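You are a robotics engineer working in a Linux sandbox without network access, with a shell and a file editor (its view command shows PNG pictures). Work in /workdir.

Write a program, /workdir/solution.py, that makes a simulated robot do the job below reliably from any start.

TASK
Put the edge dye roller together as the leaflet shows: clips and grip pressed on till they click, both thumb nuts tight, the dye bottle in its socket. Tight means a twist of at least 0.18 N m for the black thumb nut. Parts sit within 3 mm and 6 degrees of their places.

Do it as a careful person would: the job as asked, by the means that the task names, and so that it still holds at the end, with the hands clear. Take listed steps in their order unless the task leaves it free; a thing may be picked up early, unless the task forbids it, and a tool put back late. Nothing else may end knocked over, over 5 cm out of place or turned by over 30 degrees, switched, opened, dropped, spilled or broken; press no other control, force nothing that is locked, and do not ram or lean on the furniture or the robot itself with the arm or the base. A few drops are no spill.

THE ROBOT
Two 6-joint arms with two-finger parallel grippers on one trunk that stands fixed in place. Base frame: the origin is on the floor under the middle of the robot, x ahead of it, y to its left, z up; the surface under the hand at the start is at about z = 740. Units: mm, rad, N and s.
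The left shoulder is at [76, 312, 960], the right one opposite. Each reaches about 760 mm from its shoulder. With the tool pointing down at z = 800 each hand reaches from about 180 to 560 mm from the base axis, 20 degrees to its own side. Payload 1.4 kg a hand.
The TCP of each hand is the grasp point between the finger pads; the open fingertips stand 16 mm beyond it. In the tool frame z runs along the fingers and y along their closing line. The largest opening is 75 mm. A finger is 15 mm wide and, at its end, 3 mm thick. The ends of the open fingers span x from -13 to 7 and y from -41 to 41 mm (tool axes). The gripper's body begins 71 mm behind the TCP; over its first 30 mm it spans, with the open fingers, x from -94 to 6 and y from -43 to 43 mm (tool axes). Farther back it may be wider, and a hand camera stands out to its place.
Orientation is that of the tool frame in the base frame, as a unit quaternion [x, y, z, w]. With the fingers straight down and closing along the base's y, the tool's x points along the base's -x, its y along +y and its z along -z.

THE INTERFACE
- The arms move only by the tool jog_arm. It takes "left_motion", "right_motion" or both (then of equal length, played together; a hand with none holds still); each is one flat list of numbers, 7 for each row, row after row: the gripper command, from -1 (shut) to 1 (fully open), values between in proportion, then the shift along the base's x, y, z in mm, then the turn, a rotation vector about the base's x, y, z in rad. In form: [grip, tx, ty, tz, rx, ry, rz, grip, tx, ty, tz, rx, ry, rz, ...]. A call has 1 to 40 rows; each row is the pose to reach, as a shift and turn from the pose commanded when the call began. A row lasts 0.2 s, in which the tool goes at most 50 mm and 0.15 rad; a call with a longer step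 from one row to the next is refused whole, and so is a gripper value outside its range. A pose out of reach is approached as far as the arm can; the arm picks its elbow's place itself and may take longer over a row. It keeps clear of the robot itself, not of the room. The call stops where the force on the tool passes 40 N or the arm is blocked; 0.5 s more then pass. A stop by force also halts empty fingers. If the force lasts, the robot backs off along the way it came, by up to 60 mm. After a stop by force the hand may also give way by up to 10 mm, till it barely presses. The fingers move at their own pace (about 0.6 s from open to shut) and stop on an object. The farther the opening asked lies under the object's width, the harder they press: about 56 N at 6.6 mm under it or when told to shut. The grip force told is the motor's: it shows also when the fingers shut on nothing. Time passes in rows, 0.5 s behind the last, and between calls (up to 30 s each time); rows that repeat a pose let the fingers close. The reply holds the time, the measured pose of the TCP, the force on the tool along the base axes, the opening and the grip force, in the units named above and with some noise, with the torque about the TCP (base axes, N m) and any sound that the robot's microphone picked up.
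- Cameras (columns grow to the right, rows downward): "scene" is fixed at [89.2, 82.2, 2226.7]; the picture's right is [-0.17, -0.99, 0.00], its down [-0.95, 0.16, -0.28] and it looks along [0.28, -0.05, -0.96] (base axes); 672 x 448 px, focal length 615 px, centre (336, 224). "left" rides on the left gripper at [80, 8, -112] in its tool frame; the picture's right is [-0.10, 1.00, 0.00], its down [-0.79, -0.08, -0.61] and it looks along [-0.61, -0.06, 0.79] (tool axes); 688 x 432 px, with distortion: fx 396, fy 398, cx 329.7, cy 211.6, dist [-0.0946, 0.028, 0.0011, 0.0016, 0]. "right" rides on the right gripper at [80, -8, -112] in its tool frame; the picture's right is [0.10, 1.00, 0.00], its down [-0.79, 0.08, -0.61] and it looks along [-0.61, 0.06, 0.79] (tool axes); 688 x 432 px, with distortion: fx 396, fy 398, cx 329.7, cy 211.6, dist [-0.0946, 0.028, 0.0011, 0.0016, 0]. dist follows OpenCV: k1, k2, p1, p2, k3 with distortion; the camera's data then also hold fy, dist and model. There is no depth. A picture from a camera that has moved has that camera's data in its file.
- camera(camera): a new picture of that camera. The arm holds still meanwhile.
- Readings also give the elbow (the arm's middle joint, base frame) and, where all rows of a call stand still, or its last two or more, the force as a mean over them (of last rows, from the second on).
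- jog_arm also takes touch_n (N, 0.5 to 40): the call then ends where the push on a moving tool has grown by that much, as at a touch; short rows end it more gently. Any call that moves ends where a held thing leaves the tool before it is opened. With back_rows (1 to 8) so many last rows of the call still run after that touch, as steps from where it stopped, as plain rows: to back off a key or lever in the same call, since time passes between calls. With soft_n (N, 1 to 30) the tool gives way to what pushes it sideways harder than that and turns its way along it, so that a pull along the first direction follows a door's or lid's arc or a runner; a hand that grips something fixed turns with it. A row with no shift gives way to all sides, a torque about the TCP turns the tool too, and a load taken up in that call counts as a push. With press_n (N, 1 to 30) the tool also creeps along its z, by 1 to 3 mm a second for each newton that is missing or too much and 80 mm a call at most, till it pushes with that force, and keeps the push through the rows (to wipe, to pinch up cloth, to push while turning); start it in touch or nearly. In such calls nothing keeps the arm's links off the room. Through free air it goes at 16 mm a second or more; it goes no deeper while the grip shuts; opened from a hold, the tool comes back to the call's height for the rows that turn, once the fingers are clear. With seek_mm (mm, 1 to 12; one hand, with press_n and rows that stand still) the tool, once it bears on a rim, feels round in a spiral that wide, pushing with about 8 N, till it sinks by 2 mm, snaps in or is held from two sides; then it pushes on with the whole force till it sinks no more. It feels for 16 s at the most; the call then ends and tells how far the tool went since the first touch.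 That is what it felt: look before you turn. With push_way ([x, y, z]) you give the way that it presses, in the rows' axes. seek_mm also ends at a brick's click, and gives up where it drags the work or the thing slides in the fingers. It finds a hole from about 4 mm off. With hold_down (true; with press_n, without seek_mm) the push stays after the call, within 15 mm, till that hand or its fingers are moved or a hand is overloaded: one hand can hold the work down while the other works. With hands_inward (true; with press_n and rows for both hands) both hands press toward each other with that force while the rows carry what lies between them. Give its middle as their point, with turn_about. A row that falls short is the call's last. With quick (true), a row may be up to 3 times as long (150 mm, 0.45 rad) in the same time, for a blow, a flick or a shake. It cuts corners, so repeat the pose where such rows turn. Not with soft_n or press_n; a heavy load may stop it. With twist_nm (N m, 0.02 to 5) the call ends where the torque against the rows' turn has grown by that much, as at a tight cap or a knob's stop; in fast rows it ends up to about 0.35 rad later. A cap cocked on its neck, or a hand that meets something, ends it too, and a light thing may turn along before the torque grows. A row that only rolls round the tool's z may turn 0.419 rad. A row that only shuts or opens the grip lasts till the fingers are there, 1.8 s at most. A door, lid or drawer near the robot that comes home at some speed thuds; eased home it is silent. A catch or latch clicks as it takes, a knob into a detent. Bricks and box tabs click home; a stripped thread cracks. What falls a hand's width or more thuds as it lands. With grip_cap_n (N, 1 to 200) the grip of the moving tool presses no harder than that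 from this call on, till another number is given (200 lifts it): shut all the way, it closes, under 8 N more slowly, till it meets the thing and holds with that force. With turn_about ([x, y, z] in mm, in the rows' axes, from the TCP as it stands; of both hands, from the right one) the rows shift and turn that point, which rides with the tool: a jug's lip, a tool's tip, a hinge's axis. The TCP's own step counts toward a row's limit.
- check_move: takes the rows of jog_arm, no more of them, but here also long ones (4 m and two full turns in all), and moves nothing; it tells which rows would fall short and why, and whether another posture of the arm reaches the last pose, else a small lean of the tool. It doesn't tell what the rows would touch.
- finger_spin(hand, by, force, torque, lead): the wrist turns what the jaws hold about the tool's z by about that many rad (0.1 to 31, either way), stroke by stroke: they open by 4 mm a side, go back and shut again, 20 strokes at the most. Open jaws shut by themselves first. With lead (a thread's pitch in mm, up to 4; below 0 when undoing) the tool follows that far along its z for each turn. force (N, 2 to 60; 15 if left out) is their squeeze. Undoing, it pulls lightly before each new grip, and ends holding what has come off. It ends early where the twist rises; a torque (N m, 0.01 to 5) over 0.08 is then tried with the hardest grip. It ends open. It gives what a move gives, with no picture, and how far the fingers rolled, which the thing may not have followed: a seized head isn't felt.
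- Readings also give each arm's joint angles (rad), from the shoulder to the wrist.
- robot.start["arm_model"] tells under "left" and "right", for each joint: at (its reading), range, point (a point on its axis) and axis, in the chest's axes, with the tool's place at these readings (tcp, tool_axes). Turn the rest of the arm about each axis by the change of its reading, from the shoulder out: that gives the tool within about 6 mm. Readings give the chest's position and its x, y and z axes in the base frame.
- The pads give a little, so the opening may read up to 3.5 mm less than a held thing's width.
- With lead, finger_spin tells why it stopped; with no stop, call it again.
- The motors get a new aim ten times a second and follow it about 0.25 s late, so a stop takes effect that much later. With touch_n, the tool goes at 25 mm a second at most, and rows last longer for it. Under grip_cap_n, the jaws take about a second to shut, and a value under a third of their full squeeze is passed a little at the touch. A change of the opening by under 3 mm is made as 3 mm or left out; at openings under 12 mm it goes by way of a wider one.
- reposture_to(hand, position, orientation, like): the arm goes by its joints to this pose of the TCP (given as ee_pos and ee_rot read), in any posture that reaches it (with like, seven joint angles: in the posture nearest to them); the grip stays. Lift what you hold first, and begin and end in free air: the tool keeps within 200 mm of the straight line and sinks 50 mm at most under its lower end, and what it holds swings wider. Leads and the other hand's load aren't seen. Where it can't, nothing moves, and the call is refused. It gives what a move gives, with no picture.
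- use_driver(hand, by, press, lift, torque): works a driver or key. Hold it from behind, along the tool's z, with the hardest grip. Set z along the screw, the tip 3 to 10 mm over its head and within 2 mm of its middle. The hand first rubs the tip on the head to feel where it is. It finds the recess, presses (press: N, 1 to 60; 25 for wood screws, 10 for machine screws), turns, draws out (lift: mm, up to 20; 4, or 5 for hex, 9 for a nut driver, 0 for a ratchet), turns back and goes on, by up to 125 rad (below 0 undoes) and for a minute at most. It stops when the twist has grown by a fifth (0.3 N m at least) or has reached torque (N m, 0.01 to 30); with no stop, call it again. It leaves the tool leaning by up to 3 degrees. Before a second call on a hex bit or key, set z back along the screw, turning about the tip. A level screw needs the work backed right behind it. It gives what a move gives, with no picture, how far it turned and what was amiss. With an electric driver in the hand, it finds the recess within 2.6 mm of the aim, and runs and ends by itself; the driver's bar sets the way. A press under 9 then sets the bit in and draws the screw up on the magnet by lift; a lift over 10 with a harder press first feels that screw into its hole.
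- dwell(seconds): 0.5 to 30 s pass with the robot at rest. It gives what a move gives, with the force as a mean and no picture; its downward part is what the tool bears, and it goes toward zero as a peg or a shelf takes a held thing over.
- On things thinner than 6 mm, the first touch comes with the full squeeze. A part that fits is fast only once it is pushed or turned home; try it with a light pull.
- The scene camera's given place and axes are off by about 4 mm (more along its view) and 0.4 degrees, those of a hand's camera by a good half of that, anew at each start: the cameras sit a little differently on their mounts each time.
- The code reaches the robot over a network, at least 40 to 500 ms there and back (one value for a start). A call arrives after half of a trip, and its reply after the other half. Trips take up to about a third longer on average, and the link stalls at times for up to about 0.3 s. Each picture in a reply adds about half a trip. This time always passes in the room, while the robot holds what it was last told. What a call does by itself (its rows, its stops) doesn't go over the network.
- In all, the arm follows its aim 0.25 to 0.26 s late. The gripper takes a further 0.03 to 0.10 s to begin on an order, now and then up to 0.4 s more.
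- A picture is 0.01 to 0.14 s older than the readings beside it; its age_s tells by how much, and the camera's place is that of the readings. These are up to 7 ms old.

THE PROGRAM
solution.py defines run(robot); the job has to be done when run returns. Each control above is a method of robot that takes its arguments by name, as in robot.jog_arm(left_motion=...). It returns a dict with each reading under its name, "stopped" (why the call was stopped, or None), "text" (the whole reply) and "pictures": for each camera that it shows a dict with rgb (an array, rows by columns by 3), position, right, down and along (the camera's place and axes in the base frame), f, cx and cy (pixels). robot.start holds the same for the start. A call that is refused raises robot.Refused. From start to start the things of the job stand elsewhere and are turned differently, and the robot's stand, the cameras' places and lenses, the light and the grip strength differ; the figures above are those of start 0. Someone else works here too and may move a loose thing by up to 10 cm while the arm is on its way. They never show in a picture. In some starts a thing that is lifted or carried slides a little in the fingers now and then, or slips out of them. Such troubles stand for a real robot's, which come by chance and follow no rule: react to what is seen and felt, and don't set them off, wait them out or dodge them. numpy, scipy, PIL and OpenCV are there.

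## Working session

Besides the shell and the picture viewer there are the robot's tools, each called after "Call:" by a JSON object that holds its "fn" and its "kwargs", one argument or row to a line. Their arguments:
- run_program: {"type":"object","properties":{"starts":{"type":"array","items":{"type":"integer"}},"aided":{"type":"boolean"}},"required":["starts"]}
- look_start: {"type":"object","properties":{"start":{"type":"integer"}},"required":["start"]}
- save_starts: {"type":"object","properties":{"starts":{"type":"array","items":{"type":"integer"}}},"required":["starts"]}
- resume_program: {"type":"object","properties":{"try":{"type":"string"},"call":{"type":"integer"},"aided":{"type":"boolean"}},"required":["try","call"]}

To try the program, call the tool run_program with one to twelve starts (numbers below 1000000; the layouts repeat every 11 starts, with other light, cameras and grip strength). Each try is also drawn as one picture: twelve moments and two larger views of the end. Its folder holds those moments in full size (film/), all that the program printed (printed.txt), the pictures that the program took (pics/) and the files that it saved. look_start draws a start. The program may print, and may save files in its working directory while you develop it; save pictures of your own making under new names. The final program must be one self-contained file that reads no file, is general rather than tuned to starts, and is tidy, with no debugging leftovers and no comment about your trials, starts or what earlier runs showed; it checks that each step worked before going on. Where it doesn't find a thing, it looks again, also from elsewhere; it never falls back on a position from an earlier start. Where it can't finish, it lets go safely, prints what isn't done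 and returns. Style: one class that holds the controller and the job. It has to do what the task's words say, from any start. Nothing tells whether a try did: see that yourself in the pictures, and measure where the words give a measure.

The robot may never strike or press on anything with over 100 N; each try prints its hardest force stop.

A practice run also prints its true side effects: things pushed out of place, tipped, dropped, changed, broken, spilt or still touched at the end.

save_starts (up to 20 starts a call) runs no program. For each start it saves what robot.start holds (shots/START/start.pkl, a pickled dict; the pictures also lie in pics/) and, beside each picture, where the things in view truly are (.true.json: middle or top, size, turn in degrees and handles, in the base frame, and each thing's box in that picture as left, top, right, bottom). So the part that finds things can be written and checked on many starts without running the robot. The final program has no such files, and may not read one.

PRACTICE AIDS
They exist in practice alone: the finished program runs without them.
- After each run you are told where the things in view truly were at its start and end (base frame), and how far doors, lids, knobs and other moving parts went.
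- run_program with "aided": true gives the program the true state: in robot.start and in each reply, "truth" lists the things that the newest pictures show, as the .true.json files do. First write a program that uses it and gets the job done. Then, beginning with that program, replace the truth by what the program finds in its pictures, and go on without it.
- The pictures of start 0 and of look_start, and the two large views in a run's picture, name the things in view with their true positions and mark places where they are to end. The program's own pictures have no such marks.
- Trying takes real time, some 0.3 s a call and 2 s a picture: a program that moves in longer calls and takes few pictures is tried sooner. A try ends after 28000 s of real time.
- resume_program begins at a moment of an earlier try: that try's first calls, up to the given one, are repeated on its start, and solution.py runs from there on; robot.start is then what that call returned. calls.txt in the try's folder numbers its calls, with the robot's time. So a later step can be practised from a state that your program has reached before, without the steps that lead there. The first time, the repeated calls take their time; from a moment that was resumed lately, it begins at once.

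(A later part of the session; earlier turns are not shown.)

Call:
{"fn": "run_program", "kwargs": {
  "starts": [155,156,157,158,159,160,161,162,163,164,165,166]
}}

```text
start 155: the program ran to its end; ended at 1573 s after 717 calls; force stops 0; side effects: none; picture: runs/022_start155/film.png
truly, at the start (base frame, mm): dye trough middle [259.0, 140.0, 754.0], turned -148.0 degrees; small dye bottle middle [390.0, -31.0, 756.0], turned -178.0 degrees; bearing cheek middle [548.0, 149.0, 772.0], turned -105.0 degrees; bearing cheek middle [533.0, 91.0, 772.0], turned -105.0 degrees; black wiper bar middle [625.0, 87.0, 761.0], turned -105.0 degrees; brass roller middle [427.0, -437.0, 781.0], turned 166.0 degrees; steel work plate middle [442.0, -582.0, 763.0], turned -104.0 degrees; blue guide fence middle [425.0, -654.0, 771.0], turned -104.0 degrees; red bearing clip middle [446.0, -318.0, 747.0], turned 143.0 degrees; red bearing clip middle [655.0, 43.0, 747.0], turned 115.0 degrees; black turning grip middle [524.0, -415.0, 765.0], turned -104.0 degrees; black thumb nut middle [344.0, -206.0, 752.0], turned -35.0 degrees; black thumb nut middle [667.0, -337.0, 752.0], turned -46.0 degrees; roller rest middle [454.0, -533.0, 762.0], turned -104.0 degrees
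truly, at the end (base frame, mm): dye trough middle [482.0, -200.0, 766.0], turned 90.0 degrees; small dye bottle middle [514.0, -122.0, 801.0], turned 157.0 degrees; bearing cheek middle [483.0, -236.0, 775.0], turned -90.0 degrees; bearing cheek middle [483.0, -164.0, 775.0], turned -90.0 degrees; black wiper bar middle [509.0, -202.0, 794.0], turned 90.0 degrees; brass roller middle [475.0, -208.0, 788.0], turned 180.0 degrees; steel work plate middle [483.0, -188.0, 811.0], turned -90.0 degrees; blue guide fence middle [483.0, -173.0, 823.0], turned -90.0 degrees; red bearing clip middle [475.0, -236.0, 800.0], turned 91.0 degrees; red bearing clip middle [475.0, -164.0, 800.0], turned -89.0 degrees; black turning grip middle [475.0, -259.0, 788.0], turned 179.0 degrees; black thumb nut middle [413.0, -172.0, 830.0], turned 134.0 degrees; black thumb nut middle [553.0, -172.0, 830.0], turned -59.0 degrees; roller rest middle [454.0, -533.0, 762.0], turned -104.0 degrees
While trying to fit the clip: the clip does not go in.

start 156: the program ran to its end; ended at 1488 s after 673 calls; force stops 0; side effects: none; picture: runs/022_start156/film.png
truly, at the start (base frame, mm): dye trough middle [398.0, 382.0, 763.0], turned 158.0 degrees; small dye bottle middle [503.0, 533.0, 756.0], turned 19.0 degrees; bearing cheek middle [473.0, 322.0, 772.0], turned -71.0 degrees; bearing cheek middle [492.0, 265.0, 772.0], turned -71.0 degrees; black wiper bar middle [571.0, 313.0, 761.0], turned -71.0 degrees; brass roller middle [534.0, -246.0, 781.0], turned 158.0 degrees; steel work plate middle [529.0, -392.0, 763.0], turned -112.0 degrees; blue guide fence middle [501.0, -461.0, 771.0], turned -112.0 degrees; red bearing clip middle [660.0, -21.0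, 747.0], turned 33.0 degrees; red bearing clip middle [526.0, -1.0, 759.0], turned 98.0 degrees; black turning grip middle [634.0, -238.0, 765.0], turned -112.0 degrees; black thumb nut middle [362.0, -116.0, 752.0], turned -31.0 degrees; black thumb nut middle [364.0, -20.0, 752.0], turned 111.0 degrees; roller parts board middle [510.0, 308.0, 750.0], turned -71.0 degrees; roller rest middle [548.0, -344.0, 762.0], turned -112.0 degrees
truly, at the end (base frame, mm): small dye bottle middle [564.0, 78.0, 801.0], turned -26.0 degrees; bearing cheek middle [533.0, -36.0, 775.0], turned -90.0 degrees; bearing cheek middle [533.0, 37.0, 775.0], turned -90.0 degrees; black wiper bar middle [559.0, 1.0, 794.0], turned -91.0 degrees; brass roller middle [525.0, -9.0, 788.0], turned 178.0 degrees; steel work plate middle [533.0, 12.0, 811.0], turned -90.0 degrees; blue guide fence middle [534.0, 27.0, 823.0], turned -90.0 degrees; red bearing clip middle [525.0, 38.0, 800.0], turned 90.0 degrees; red bearing clip middle [525.0, -36.0, 800.0], turned -90.0 degrees; black turning grip middle [524.0, -59.0, 788.0], turned 0.0 degrees; black thumb nut middle [603.0, 28.0, 830.0], turned 1.0 degrees; black thumb nut middle [463.0, 28.0, 830.0], turned 144.0 degrees
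While trying to fit the fence: the fence does not seem to sit.

start 157: the program ran to its end; ended at 1567 s after 662 calls; force stops 0; side effects: none; picture: runs/022_start157/film.png
truly, at the start (base frame, mm): dye trough middle [500.0, 471.0, 754.0], turned -37.0 degrees; small dye bottle middle [734.0, 278.0, 789.0], turned -108.0 degrees; bearing cheek middle [529.0, 266.0, 772.0], turned -92.0 degrees; bearing cheek middle [527.0, 206.0, 772.0], turned -92.0 degrees; black wiper bar middle [617.0, 222.0, 761.0], turned -92.0 degrees; brass roller middle [417.0, -236.0, 781.0], turned 171.0 degrees; steel work plate middle [444.0, -379.0, 763.0], turned -99.0 degrees; blue guide fence middle [432.0, -452.0, 771.0], turned -99.0 degrees; red bearing clip middle [662.0, 180.0, 747.0], turned -27.0 degrees; red bearing clip middle [428.0, 284.0, 747.0], turned 176.0 degrees; black turning grip middle [512.0, -205.0, 765.0], turned -99.0 degrees; black thumb nut middle [585.0, -581.0, 752.0], turned -7.0 degrees; black thumb nut middle [703.0, -226.0, 752.0], turned -65.0 degrees; roller parts board middle [558.0, 240.0, 750.0], turned -92.0 degrees; roller rest middle [452.0, -328.0, 762.0], turned -99.0 degrees
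truly, at the end (base frame, mm): dye trough middle [533.0, -49.0, 766.0], turned -90.0 degrees; small dye bottle middle [564.0, 28.0, 801.0], turned -153.0 degrees; bearing cheek middle [533.0, -86.0, 775.0], turned -90.0 degrees; bearing cheek middle [533.0, -14.0, 775.0], turned -90.0 degrees; black wiper bar middle [559.0, -50.0, 794.0], turned -90.0 degrees; brass roller middle [525.0, -58.0, 788.0], turned -180.0 degrees; steel work plate middle [534.0, -40.0, 811.0], turned -90.0 degrees; blue guide fence middle [534.0, -23.0, 823.0], turned -90.0 degrees; red bearing clip middle [525.0, -86.0, 800.0], turned -89.0 degrees; red bearing clip middle [525.0, -14.0, 800.0], turned 89.0 degrees; black turning grip middle [525.0, -109.0, 788.0], turned 179.0 degrees; black thumb nut middle [463.0, -22.0, 830.0], turned 38.0 degrees; black thumb nut middle [603.0, -22.0, 830.0], turned -62.0 degrees
While trying to fit the cheek: the cheek does not seem to sit.

start 158: the program ran to its end; ended at 1472 s after 592 calls; force stops 0; side effects: none; picture: runs/022_start158/film.png
truly, at the start (base frame, mm): dye trough middle [701.0, 373.0, 754.0], turned -147.0 degrees; small dye bottle middle [656.0, 231.0, 789.0], turned 147.0 degrees; bearing cheek middle [467.0, 266.0, 772.0], turned -94.0 degrees; bearing cheek middle [463.0, 206.0, 772.0], turned -94.0 degrees; black wiper bar middle [554.0, 220.0, 761.0], turned -94.0 degrees; brass roller middle [380.0, -271.0, 781.0], turned 173.0 degrees; steel work plate middle [413.0, -413.0, 763.0], turned -97.0 degrees; blue guide fence middle [404.0, -487.0, 771.0], turned -97.0 degrees; red bearing clip middle [576.0, 418.0, 747.0], turned -70.0 degrees; red bearing clip middle [406.0, 68.0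, 747.0], turned 77.0 degrees; black turning grip middle [474.0, -237.0, 765.0], turned -97.0 degrees; black thumb nut middle [379.0, -62.0, 752.0], turned 152.0 degrees; black thumb nut middle [404.0, -159.0, 752.0], turned -92.0 degrees; roller rest middle [419.0, -362.0, 762.0], turned -97.0 degrees; roller parts board middle [495.0, 239.0, 750.0], turned -94.0 degrees
truly, at the end (base frame, mm): dye trough middle [533.0, -50.0, 766.0], turned 90.0 degrees; small dye bottle middle [564.0, 28.0, 801.0], turned 102.0 degrees; bearing cheek middle [533.0, -87.0, 775.0], turned -90.0 degrees; bearing cheek middle [533.0, -13.0, 775.0], turned -90.0 degrees; black wiper bar middle [559.0, -50.0, 794.0], turned -90.0 degrees; brass roller middle [525.0, -58.0, 788.0], turned 178.0 degrees; steel work plate middle [534.0, -38.0, 811.0], turned -90.0 degrees; blue guide fence middle [534.0, -23.0, 823.0], turned -90.0 degrees; red bearing clip middle [525.0, -12.0, 800.0], turned -91.0 degrees; red bearing clip middle [525.0, -87.0, 800.0], turned 88.0 degrees; black turning grip middle [525.0, -109.0, 788.0], turned 178.0 degrees; black thumb nut middle [603.0, -22.0, 830.0], turned 92.0 degrees; black thumb nut middle [463.0, -22.0, 830.0], turned 61.0 degrees

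start 159: the program ran to its end; ended at 1461 s after 631 calls; force stops 0; side effects: none; picture: runs/022_start159/film.png
truly, at the start (base frame, mm): dye trough middle [546.0, 399.0, 763.0], turned -47.0 degrees; small dye bottle middle [756.0, 382.0, 789.0], turned -171.0 degrees; bearing cheek middle [503.0, 292.0, 772.0], turned -91.0 degrees; bearing cheek middle [502.0, 232.0, 772.0], turned -91.0 degrees; black wiper bar middle [592.0, 251.0, 761.0], turned -91.0 degrees; brass roller middle [505.0, -296.0, 781.0], turned 159.0 degrees; steel work plate middle [502.0, -442.0, 763.0], turned -111.0 degrees; blue guide fence middle [475.0, -511.0, 771.0], turned -111.0 degrees; red bearing clip middle [407.0, 247.0, 747.0], turned 120.0 degrees; red bearing clip middle [669.0, -50.0, 747.0], turned 153.0 degrees; black turning grip middle [605.0, -287.0, 765.0], turned -111.0 degrees; black thumb nut middle [662.0, 104.0, 752.0], turned -11.0 degrees; black thumb nut middle [387.0, -67.0, 752.0], turned 148.0 degrees; roller rest middle [520.0, -394.0, 762.0], turned -111.0 degrees; roller parts board middle [533.0, 267.0, 750.0], turned -91.0 degrees
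truly, at the end (base frame, mm): dye trough middle [533.0, -51.0, 766.0], turned -90.0 degrees; small dye bottle middle [564.0, 28.0, 801.0], turned 144.0 degrees; bearing cheek middle [533.0, -87.0, 775.0], turned -90.0 degrees; bearing cheek middle [533.0, -13.0, 775.0], turned -90.0 degrees; black wiper bar middle [559.0, -51.0, 794.0], turned -90.0 degrees; brass roller middle [525.0, -58.0, 788.0], turned 179.0 degrees; steel work plate middle [534.0, -38.0, 811.0], turned -90.0 degrees; blue guide fence middle [534.0, -23.0, 823.0], turned -90.0 degrees; red bearing clip middle [525.0, -12.0, 800.0], turned 89.0 degrees; red bearing clip middle [525.0, -87.0, 800.0], turned 91.0 degrees; black turning grip middle [525.0, -109.0, 788.0], turned 162.0 degrees; black thumb nut middle [603.0, -22.0, 830.0], turned -57.0 degrees; black thumb nut middle [463.0, -22.0, 830.0], turned 71.0 degrees

start 160: the program ran to its end; ended at 1509 s after 679 calls; force stops 0; side effects: none; picture: runs/022_start160/film.png
truly, at the start (base frame, mm): dye trough middle [652.0, 233.0, 754.0], turned -86.0 degrees; small dye bottle middle [470.0, 131.0, 768.0], turned 14.0 degrees; bearing cheek middle [398.0, 354.0, 772.0], turned -80.0 degrees; bearing cheek middle [409.0, 295.0, 772.0], turned -80.0 degrees; black wiper bar middle [494.0, 330.0, 761.0], turned -80.0 degrees; brass roller middle [416.0, -182.0, 781.0], turned 152.0 degrees; steel work plate middle [396.0, -326.0, 763.0], turned -118.0 degrees; blue guide fence middle [361.0, -392.0, 771.0], turned -118.0 degrees; red bearing clip middle [426.0, 52.0, 747.0], turned -35.0 degrees; red bearing clip middle [424.0, 232.0, 756.0], turned 30.0 degrees; black turning grip middle [516.0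, -184.0, 765.0], turned -118.0 degrees; black thumb nut middle [682.0, 114.0, 752.0], turned -48.0 degrees; black thumb nut middle [654.0, -62.0, 752.0], turned -104.0 degrees; roller parts board middle [432.0, 334.0, 750.0], turned -80.0 degrees; roller rest middle [419.0, -281.0, 762.0], turned -118.0 degrees
truly, at the end (base frame, mm): dye trough middle [532.0, 51.0, 766.0], turned -90.0 degrees; small dye bottle middle [564.0, 128.0, 801.0], turned 26.0 degrees; bearing cheek middle [533.0, 14.0, 775.0], turned -90.0 degrees; bearing cheek middle [533.0, 86.0, 775.0], turned -90.0 degrees; black wiper bar middle [559.0, 49.0, 794.0], turned -90.0 degrees; brass roller middle [525.0, 42.0, 788.0], turned 180.0 degrees; steel work plate middle [534.0, 62.0, 811.0], turned -90.0 degrees; blue guide fence middle [533.0, 77.0, 823.0], turned -90.0 degrees; red bearing clip middle [525.0, 14.0, 800.0], turned -89.0 degrees; red bearing clip middle [525.0, 86.0, 800.0], turned 90.0 degrees; black turning grip middle [525.0, -9.0, 788.0], turned 1.0 degrees; black thumb nut middle [603.0, 78.0, 830.0], turned -71.0 degrees; black thumb nut middle [463.0, 78.0, 830.0], turned -71.0 degrees
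While trying to fit the trough: the trough does not seem to sit.

start 161: the program ran to its end; ended at 1531 s after 601 calls; force stops 0; side effects: none; picture: runs/022_start161/film.png
truly, at the start (base frame, mm): dye trough middle [440.0, 486.0, 763.0], turned -166.0 degrees; small dye bottle middle [707.0, 416.0, 789.0], turned -98.0 degrees; bearing cheek middle [489.0, 373.0, 772.0], turned -92.0 degrees; bearing cheek middle [486.0, 313.0, 772.0], turned -92.0 degrees; black wiper bar middle [577.0, 329.0, 761.0], turned -92.0 degrees; brass roller middle [430.0, -175.0, 781.0], turned -176.0 degrees; steel work plate middle [489.0, -308.0, 763.0], turned -86.0 degrees; blue guide fence middle [494.0, -383.0, 771.0], turned -86.0 degrees; red bearing clip middle [503.0, 173.0, 747.0], turned -104.0 degrees; red bearing clip middle [630.0, 168.0, 747.0], turned 48.0 degrees; black turning grip middle [517.0, -124.0, 765.0], turned -86.0 degrees; black thumb nut middle [530.0, -494.0, 752.0], turned -33.0 degrees; black thumb nut middle [735.0, -214.0, 752.0], turned 127.0 degrees; roller rest middle [485.0, -258.0, 762.0], turned -86.0 degrees; roller parts board middle [518.0, 347.0, 750.0], turned -92.0 degrees
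truly, at the end (base frame, mm): dye trough middle [582.0, 50.0, 766.0], turned 90.0 degrees; small dye bottle middle [614.0, 128.0, 801.0], turned -158.0 degrees; bearing cheek middle [583.0, 86.0, 775.0], turned -90.0 degrees; bearing cheek middle [583.0, 14.0, 775.0], turned -90.0 degrees; black wiper bar middle [609.0, 50.0, 794.0], turned -91.0 degrees; brass roller middle [575.0, 42.0, 788.0], turned 179.0 degrees; steel work plate middle [584.0, 62.0, 811.0], turned -90.0 degrees; blue guide fence middle [584.0, 77.0, 823.0], turned -90.0 degrees; red bearing clip middle [575.0, 86.0, 800.0], turned -90.0 degrees; red bearing clip middle [575.0, 14.0, 800.0], turned 90.0 degrees; black turning grip middle [575.0, -9.0, 788.0], turned 0.0 degrees; black thumb nut middle [513.0, 78.0, 830.0], turned 46.0 degrees; black thumb nut middle [653.0, 78.0, 830.0], turned -109.0 degrees

start 162: the program ran to its end; ended at 1571 s after 692 calls; force stops 1, the hardest at 40 N; side effects: none; picture: runs/022_start162/film.png
truly, at the start (base frame, mm): dye trough middle [364.0, 333.0, 763.0], turned 103.0 degrees; small dye bottle middle [673.0, 212.0, 789.0], turned 105.0 degrees; bearing cheek middle [447.0, 252.0, 772.0], turned -75.0 degrees; bearing cheek middle [463.0, 194.0, 772.0], turned -75.0 degrees; black wiper bar middle [544.0, 237.0, 761.0], turned -75.0 degrees; brass roller middle [409.0, -231.0, 781.0], turned 167.0 degrees; steel work plate middle [425.0, -376.0, 763.0], turned -103.0 degrees; blue guide fence middle [407.0, -448.0, 771.0], turned -103.0 degrees; red bearing clip middle [418.0, 8.0, 747.0], turned -54.0 degrees; red bearing clip middle [552.0, 435.0, 747.0], turned 111.0 degrees; black turning grip middle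 [506.0, -208.0, 765.0], turned -103.0 degrees; black thumb nut middle [650.0, -57.0, 752.0], turned 107.0 degrees; black thumb nut middle [616.0, -237.0, 752.0], turned -159.0 degrees; roller rest middle [437.0, -326.0, 762.0], turned -103.0 degrees; roller parts board middle [482.0, 236.0, 750.0], turned -75.0 degrees
truly, at the end (base frame, mm): dye trough middle [532.0, -51.0, 766.0], turned -90.0 degrees; small dye bottle middle [564.0, 28.0, 801.0], turned 60.0 degrees; bearing cheek middle [533.0, -87.0, 775.0], turned -90.0 degrees; bearing cheek middle [533.0, -13.0, 775.0], turned -90.0 degrees; black wiper bar middle [558.0, -51.0, 794.0], turned -90.0 degrees; brass roller middle [525.0, -59.0, 788.0], turned 178.0 degrees; steel work plate middle [533.0, -38.0, 811.0], turned -90.0 degrees; blue guide fence middle [533.0, -23.0, 823.0], turned -90.0 degrees; red bearing clip middle [525.0, -87.0, 800.0], turned -89.0 degrees; red bearing clip middle [525.0, -11.0, 800.0], turned 90.0 degrees; black turning grip middle [525.0, -109.0, 788.0], turned 140.0 degrees; black thumb nut middle [603.0, -22.0, 830.0], turned 28.0 degrees; black thumb nut middle [463.0, -22.0, 830.0], turned 91.0 degrees
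While trying to move the nut out of the way: the nut is not where it was.
While trying to fit the nut: the nut has slipped out.

start 163: the program ran to its end; ended at 1430 s after 635 calls; force stops 0; side effects: none; picture: runs/022_start163/film.png
truly, at the start (base frame, mm): dye trough middle [348.0, 356.0, 754.0], turned 119.0 degrees; small dye bottle middle [547.0, 551.0, 789.0], turned -63.0 degrees; bearing cheek middle [508.0, 375.0, 772.0], turned -90.0 degrees; bearing cheek middle [508.0, 315.0, 772.0], turned -90.0 degrees; black wiper bar middle [598.0, 335.0, 761.0], turned -90.0 degrees; brass roller middle [435.0, -165.0, 781.0], turned -179.0 degrees; steel work plate middle [488.0, -300.0, 763.0], turned -89.0 degrees; blue guide fence middle [489.0, -375.0, 771.0], turned -89.0 degrees; red bearing clip middle [432.0, 280.0, 747.0], turned 169.0 degrees; red bearing clip middle [667.0, 241.0, 747.0], turned -138.0 degrees; black turning grip middle [524.0, -118.0, 765.0], turned -89.0 degrees; black thumb nut middle [351.0, -14.0, 752.0], turned 19.0 degrees; black thumb nut middle [690.0, -75.0, 752.0], turned -8.0 degrees; roller rest middle [487.0, -249.0, 762.0], turned -89.0 degrees; roller parts board middle [538.0, 350.0, 750.0], turned -90.0 degrees
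truly, at the end (base frame, mm): dye trough middle [533.0, 50.0, 766.0], turned 90.0 degrees; small dye bottle middle [564.0, 128.0, 801.0], turned -108.0 degrees; bearing cheek middle [533.0, 14.0, 775.0], turned -90.0 degrees; black wiper bar middle [558.0, 51.0, 794.0], turned -90.0 degrees; brass roller middle [525.0, 42.0, 788.0], turned 179.0 degrees; steel work plate middle [534.0, 62.0, 811.0], turned -90.0 degrees; blue guide fence middle [533.0, 77.0, 823.0], turned -90.0 degrees; red bearing clip middle [525.0, 14.0, 800.0], turned -90.0 degrees; red bearing clip middle [525.0, 86.0, 800.0], turned -90.0 degrees; black turning grip middle [524.0, -9.0, 788.0], turned 3.0 degrees; black thumb nut middle [463.0, 78.0, 830.0], turned -41.0 degrees; black thumb nut middle [603.0, 78.0, 830.0], turned 105.0 degrees
While trying to fit the wiper: the wiper does not seem to sit.

start 164: the program ran to its end; ended at 1384 s after 583 calls; force stops 0; side effects: none; picture: runs/022_start164/film.png
truly, at the start (base frame, mm): dye trough middle [670.0, 349.0, 754.0], turned -100.0 degrees; small dye bottle middle [319.0, 294.0, 789.0], turned -51.0 degrees; bearing cheek middle [463.0, 554.0, 772.0], turned -86.0 degrees; bearing cheek middle [466.0, 495.0, 772.0], turned -86.0 degrees; black wiper bar middle [555.0, 520.0, 761.0], turned -86.0 degrees; brass roller middle [530.0, -15.0, 781.0], turned 157.0 degrees; steel work plate middle [522.0, -161.0, 763.0], turned -113.0 degrees; blue guide fence middle [493.0, -229.0, 771.0], turned -113.0 degrees; red bearing clip middle [384.0, 602.0, 747.0], turned 66.0 degrees; red bearing clip middle [423.0, 368.0, 748.0], turned 51.0 degrees; black turning grip middle [630.0, -9.0, 765.0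], turned -113.0 degrees; black thumb nut middle [661.0, -49.0, 761.0], turned 64.0 degrees; black thumb nut middle [591.0, 104.0, 752.0], turned 33.0 degrees; roller rest middle [542.0, -114.0, 762.0], turned -113.0 degrees; roller parts board middle [494.0, 531.0, 750.0], turned -86.0 degrees
truly, at the end (base frame, mm): dye trough middle [482.0, 199.0, 766.0], turned -90.0 degrees; small dye bottle middle [513.0, 279.0, 801.0], turned 114.0 degrees; bearing cheek middle [483.0, 163.0, 775.0], turned -90.0 degrees; black wiper bar middle [509.0, 199.0, 794.0], turned -90.0 degrees; brass roller middle [474.0, 192.0, 788.0], turned 179.0 degrees; steel work plate middle [484.0, 211.0, 811.0], turned -90.0 degrees; blue guide fence middle [482.0, 227.0, 823.0], turned -90.0 degrees; red bearing clip middle [475.0, 236.0, 800.0], turned 89.0 degrees; red bearing clip middle [475.0, 164.0, 800.0], turned 89.0 degrees; black turning grip middle [474.0, 141.0, 788.0], turned -1.0 degrees; black thumb nut middle [553.0, 228.0, 830.0], turned 80.0 degrees; black thumb nut middle [413.0, 228.0, 830.0], turned -42.0 degrees; roller parts board middle [495.0, 532.0, 750.0], turned -86.0 degrees

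start 165: the program ran to its end; ended at 2009 s after 836 calls; force stops 0; side effects: none; picture: runs/022_start165/film.png
truly, at the start (base frame, mm): dye trough middle [550.0, 440.0, 759.0], turned 3.0 degrees; small dye bottle middle [471.0, 356.0, 797.0], turned 77.0 degrees; bearing cheek middle [480.0, 293.0, 772.0], turned -100.0 degrees; bearing cheek middle [470.0, 233.0, 772.0], turned -100.0 degrees; black wiper bar middle [562.0, 238.0, 761.0], turned -100.0 degrees; brass roller middle [497.0, -286.0, 781.0], turned -180.0 degrees; steel work plate middle [547.0, -423.0, 763.0], turned -90.0 degrees; blue guide fence middle [548.0, -497.0, 771.0], turned -90.0 degrees; red bearing clip middle [428.0, 35.0, 747.0], turned 153.0 degrees; red bearing clip middle [653.0, 175.0, 747.0], turned -17.0 degrees; black turning grip middle [586.0, -241.0, 765.0], turned -90.0 degrees; black thumb nut middle [352.0, -235.0, 752.0], turned -77.0 degrees; black thumb nut middle [682.0, -122.0, 752.0], turned -34.0 degrees; roller parts board middle [505.0, 263.0, 750.0], turned -100.0 degrees; roller rest middle [547.0, -372.0, 762.0], turned -90.0 degrees
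truly, at the end (base frame, mm): dye trough middle [532.0, -49.0, 766.0], turned -90.0 degrees; small dye bottle middle [563.0, 29.0, 801.0], turned 62.0 degrees; bearing cheek middle [533.0, -87.0, 775.0], turned -90.0 degrees; bearing cheek middle [533.0, -14.0, 775.0], turned -90.0 degrees; black wiper bar middle [559.0, -52.0, 794.0], turned -90.0 degrees; brass roller middle [525.0, -60.0, 788.0], turned 180.0 degrees; steel work plate middle [533.0, -38.0, 811.0], turned -90.0 degrees; blue guide fence middle [534.0, -23.0, 823.0], turned -90.0 degrees; red bearing clip middle [525.0, -14.0, 800.0], turned -90.0 degrees; red bearing clip middle [525.0, -87.0, 800.0], turned 90.0 degrees; black turning grip middle [525.0, -111.0, 788.0], turned 1.0 degrees; black thumb nut middle [463.0, -22.0, 830.0], turned -42.0 degrees; black thumb nut middle [603.0, -22.0, 830.0], turned -48.0 degrees
While trying to fit the clip: the clip does not go in.
While trying to fit the clip: the clip lies badly in the fingers.

start 166: the program ran to its end; ended at 1477 s after 649 calls; force stops 0; side effects: none; picture: runs/022_start166/film.png
truly, at the start (base frame, mm): dye trough middle [259.0, 140.0, 754.0], turned -148.0 degrees; small dye bottle middle [390.0, -31.0, 756.0], turned -178.0 degrees; bearing cheek middle [548.0, 149.0, 772.0], turned -105.0 degrees; bearing cheek middle [533.0, 91.0, 772.0], turned -105.0 degrees; black wiper bar middle [625.0, 87.0, 761.0], turned -105.0 degrees; brass roller middle [427.0, -437.0, 781.0], turned 166.0 degrees; steel work plate middle [442.0, -582.0, 763.0], turned -104.0 degrees; blue guide fence middle [425.0, -654.0, 771.0], turned -104.0 degrees; red bearing clip middle [446.0, -318.0, 747.0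], turned 143.0 degrees; red bearing clip middle [655.0, 43.0, 747.0], turned 115.0 degrees; black turning grip middle [524.0, -415.0, 765.0], turned -104.0 degrees; black thumb nut middle [344.0, -206.0, 752.0], turned -35.0 degrees; black thumb nut middle [667.0, -337.0, 752.0], turned -46.0 degrees; roller rest middle [454.0, -533.0, 762.0], turned -104.0 degrees
truly, at the end (base frame, mm): dye trough middle [483.0, -199.0, 766.0], turned 90.0 degrees; small dye bottle middle [514.0, -122.0, 801.0], turned 157.0 degrees; bearing cheek middle [483.0, -236.0, 775.0], turned -90.0 degrees; bearing cheek middle [483.0, -163.0, 775.0], turned -90.0 degrees; black wiper bar middle [509.0, -200.0, 794.0], turned 90.0 degrees; brass roller middle [475.0, -208.0, 788.0], turned 179.0 degrees; steel work plate middle [484.0, -189.0, 811.0], turned -90.0 degrees; blue guide fence middle [483.0, -174.0, 823.0], turned -90.0 degrees; red bearing clip middle [475.0, -236.0, 800.0], turned 90.0 degrees; red bearing clip middle [475.0, -163.0, 800.0], turned 89.0 degrees; black turning grip middle [474.0, -259.0, 788.0], turned 166.0 degrees; black thumb nut middle [413.0, -172.0, 830.0], turned 136.0 degrees; black thumb nut middle [553.0, -172.0, 830.0], turned -56.0 degrees; roller rest middle [454.0, -533.0, 762.0], turned -104.0 degrees
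While trying to fit the cheek: the cheek does not seem to sit.
```

```bash
cd /workdir; mkdir -p old/src_022 && cp src/*.py old/src_022/ && cp solution.py old/solution_022.py; ls runs/022_start162 runs/022_start162/film | head -40; ls runs/022_start162/pics | wc -l; head -c 1500 runs/022_start162/calls.txt; du -sh runs; df -h . | tail -1
```

```text
runs/022_start162:
calls.txt
film
film.png
pics
printed.txt
solution.py

runs/022_start162/film:
00_0s.png
01_39s.png
02_110s.png
03_161s.png
04_230s.png
05_362s.png
06_507s.png
07_790s.png
08_932s.png
09_1100s.png
10_1372s.png
11_1571s.png
362
1 3.2 s jog_arm
2 6.2 s jog_arm
3 6.3 s camera
4 12.3 s jog_arm
5 12.4 s camera
6 19.1 s jog_arm
7 23.1 s jog_arm
8 23.1 s camera
9 29.4 s jog_arm
10 32.6 s jog_arm
11 32.7 s camera
12 38.7 s jog_arm
13 43.2 s jog_arm
14 43.2 s camera
15 47.2 s jog_arm
16 47.3 s camera
17 53.3 s jog_arm
18 53.4 s camera
19 57.0 s jog_arm
20 57.0 s camera
21 64.5 s jog_arm
22 69.8 s jog_arm
23 69.9 s camera
24 71.8 s jog_arm
25 72.0 s camera
26 77.8 s jog_arm
27 78.0 s camera
28 81.4 s jog_arm
29 81.5 s camera
30 88.9 s jog_arm
31 89.0 s camera
32 92.4 s jog_arm
33 92.7 s camera
34 101.8 s jog_arm
35 106.5 s jog_arm
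36 106.6 s camera
37 110.1 s jog_arm
38 110.2 s camera
39 115.8 s jog_arm
40 116.1 s camera
41 117.8 s jog_arm
42 119.6 s jog_arm
43 119.7 s camera
44 123.2 s jog_arm
45 123.3 s camera
46 124.9 s jog_arm
47 127.7 s jog_arm
48 127.8 s camera
49 134.6 s jog_arm
50 134.7 s camera
51 137.3 s jog_arm
52 139.3 s jog_arm
53 141.1 s jog_arm
54 141.9 s jog_arm
55 142.9 s jog_arm
56 145.3 s jog_arm
57 146.6 s jog_arm
58 147.4 s jog_arm
59 150.3 s jog_arm
60 150.4 s camera
61 154.2 s jog_arm
62 154.3 s camera
63 160.8 s jog_arm
64 167.5 s jog_arm
65 167.6 s camera
66 169.2 s jog_arm
67 171.0 s jog_arm
68 172.8 s jog_arm
69 172.8 s camera
70 175.1 s jog_arm
71 175.2 s camera
72 177.1 s jog_arm
73 177.2 s camera
74 178.8 s jog_arm
75 181.5 s jog_arm
76 181.6 s camera
77 187.8 s jog_arm
78 187.9 s camera
79 190.3 s jog_arm
80 192.1 s jog_arm
81 192.1 s camera
82 194.4 s jog_arm
83 196.2 s jog_ar22G	runs
/dev/vda        252G   24G   58G  29% /
```

View /workdir/runs/022_start162/film.png

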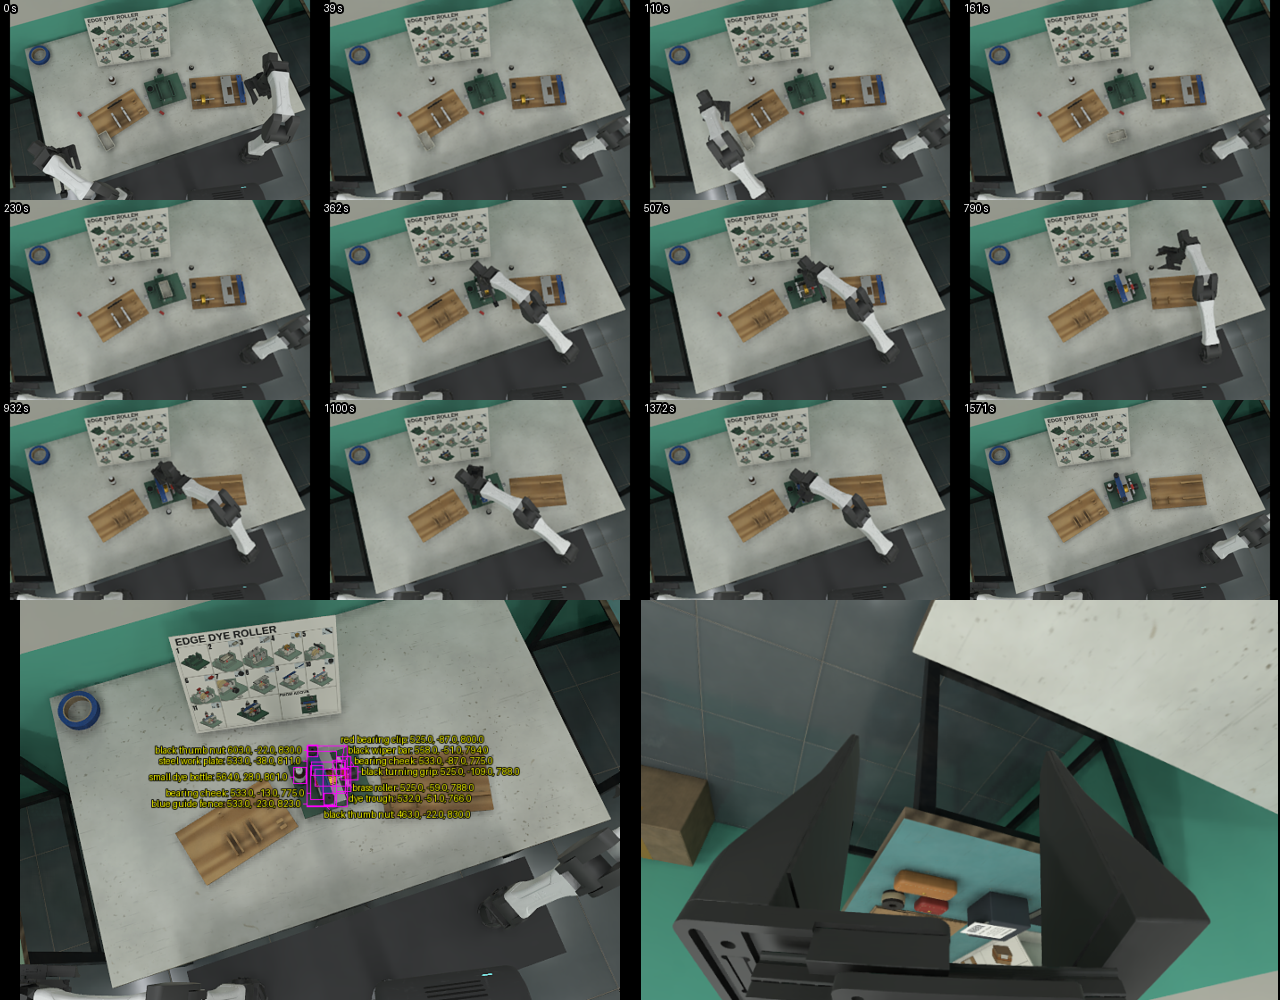

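```bash
cd /workdir; ls runs/022_start165/pics | sed -n '1,12p'; cat > tmp/t55.py <<'E'
import sys,glob,cv2,numpy as np
run=sys.argv[1]; lo,hi=map(float,sys.argv[2:4]); d=f'/workdir/runs/{run}'
calls=[l.split() for l in open(d+'/calls.txt') if 'camera' in l]
fs=[x for x in sorted(glob.glob(d+'/pics/*.png')) if '/000_' not in x]
ims=[]
for c,f in zip(calls,fs):
    if lo<=float(c[1])<=hi:
        im=cv2.imread(f); im=im[40:300,200:500] if len(sys.argv)<5 else cv2.resize(im,(344,216),interpolation=cv2.INTER_AREA)
        im=im.copy(); cv2.putText(im,f'{c[0]} {float(c[1]):.0f}s {f[-9:-4]}',(3,14),0,.5,(255,0,255),1); ims.append(im)
print(len(ims)); ims=ims[:42]; n=7 if len(sys.argv)<5 else 6
while len(ims)%n: ims.append(ims[0]*0)
cv2.imwrite('/workdir/tmp/a.png',np.vstack([np.hstack(ims[i:i+n]) for i in range(0,len(ims),n)]))
E
python3 tmp/t55.py 022_start165 490 1000; ls runs/022_start165/film
```

```text
000_left.json
000_left.png
000_right.json
000_right.png
000_scene.json
000_scene.png
004_scene.json
004_scene.png
007_right.json
007_right.png
011_left.json
011_left.png
56
00_0s.png
01_58s.png
02_113s.png
03_196s.png
04_303s.png
05_476s.png
06_668s.png
07_923s.png
08_1149s.png
09_1416s.png
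10_1662s.png
11_2009s.png
```

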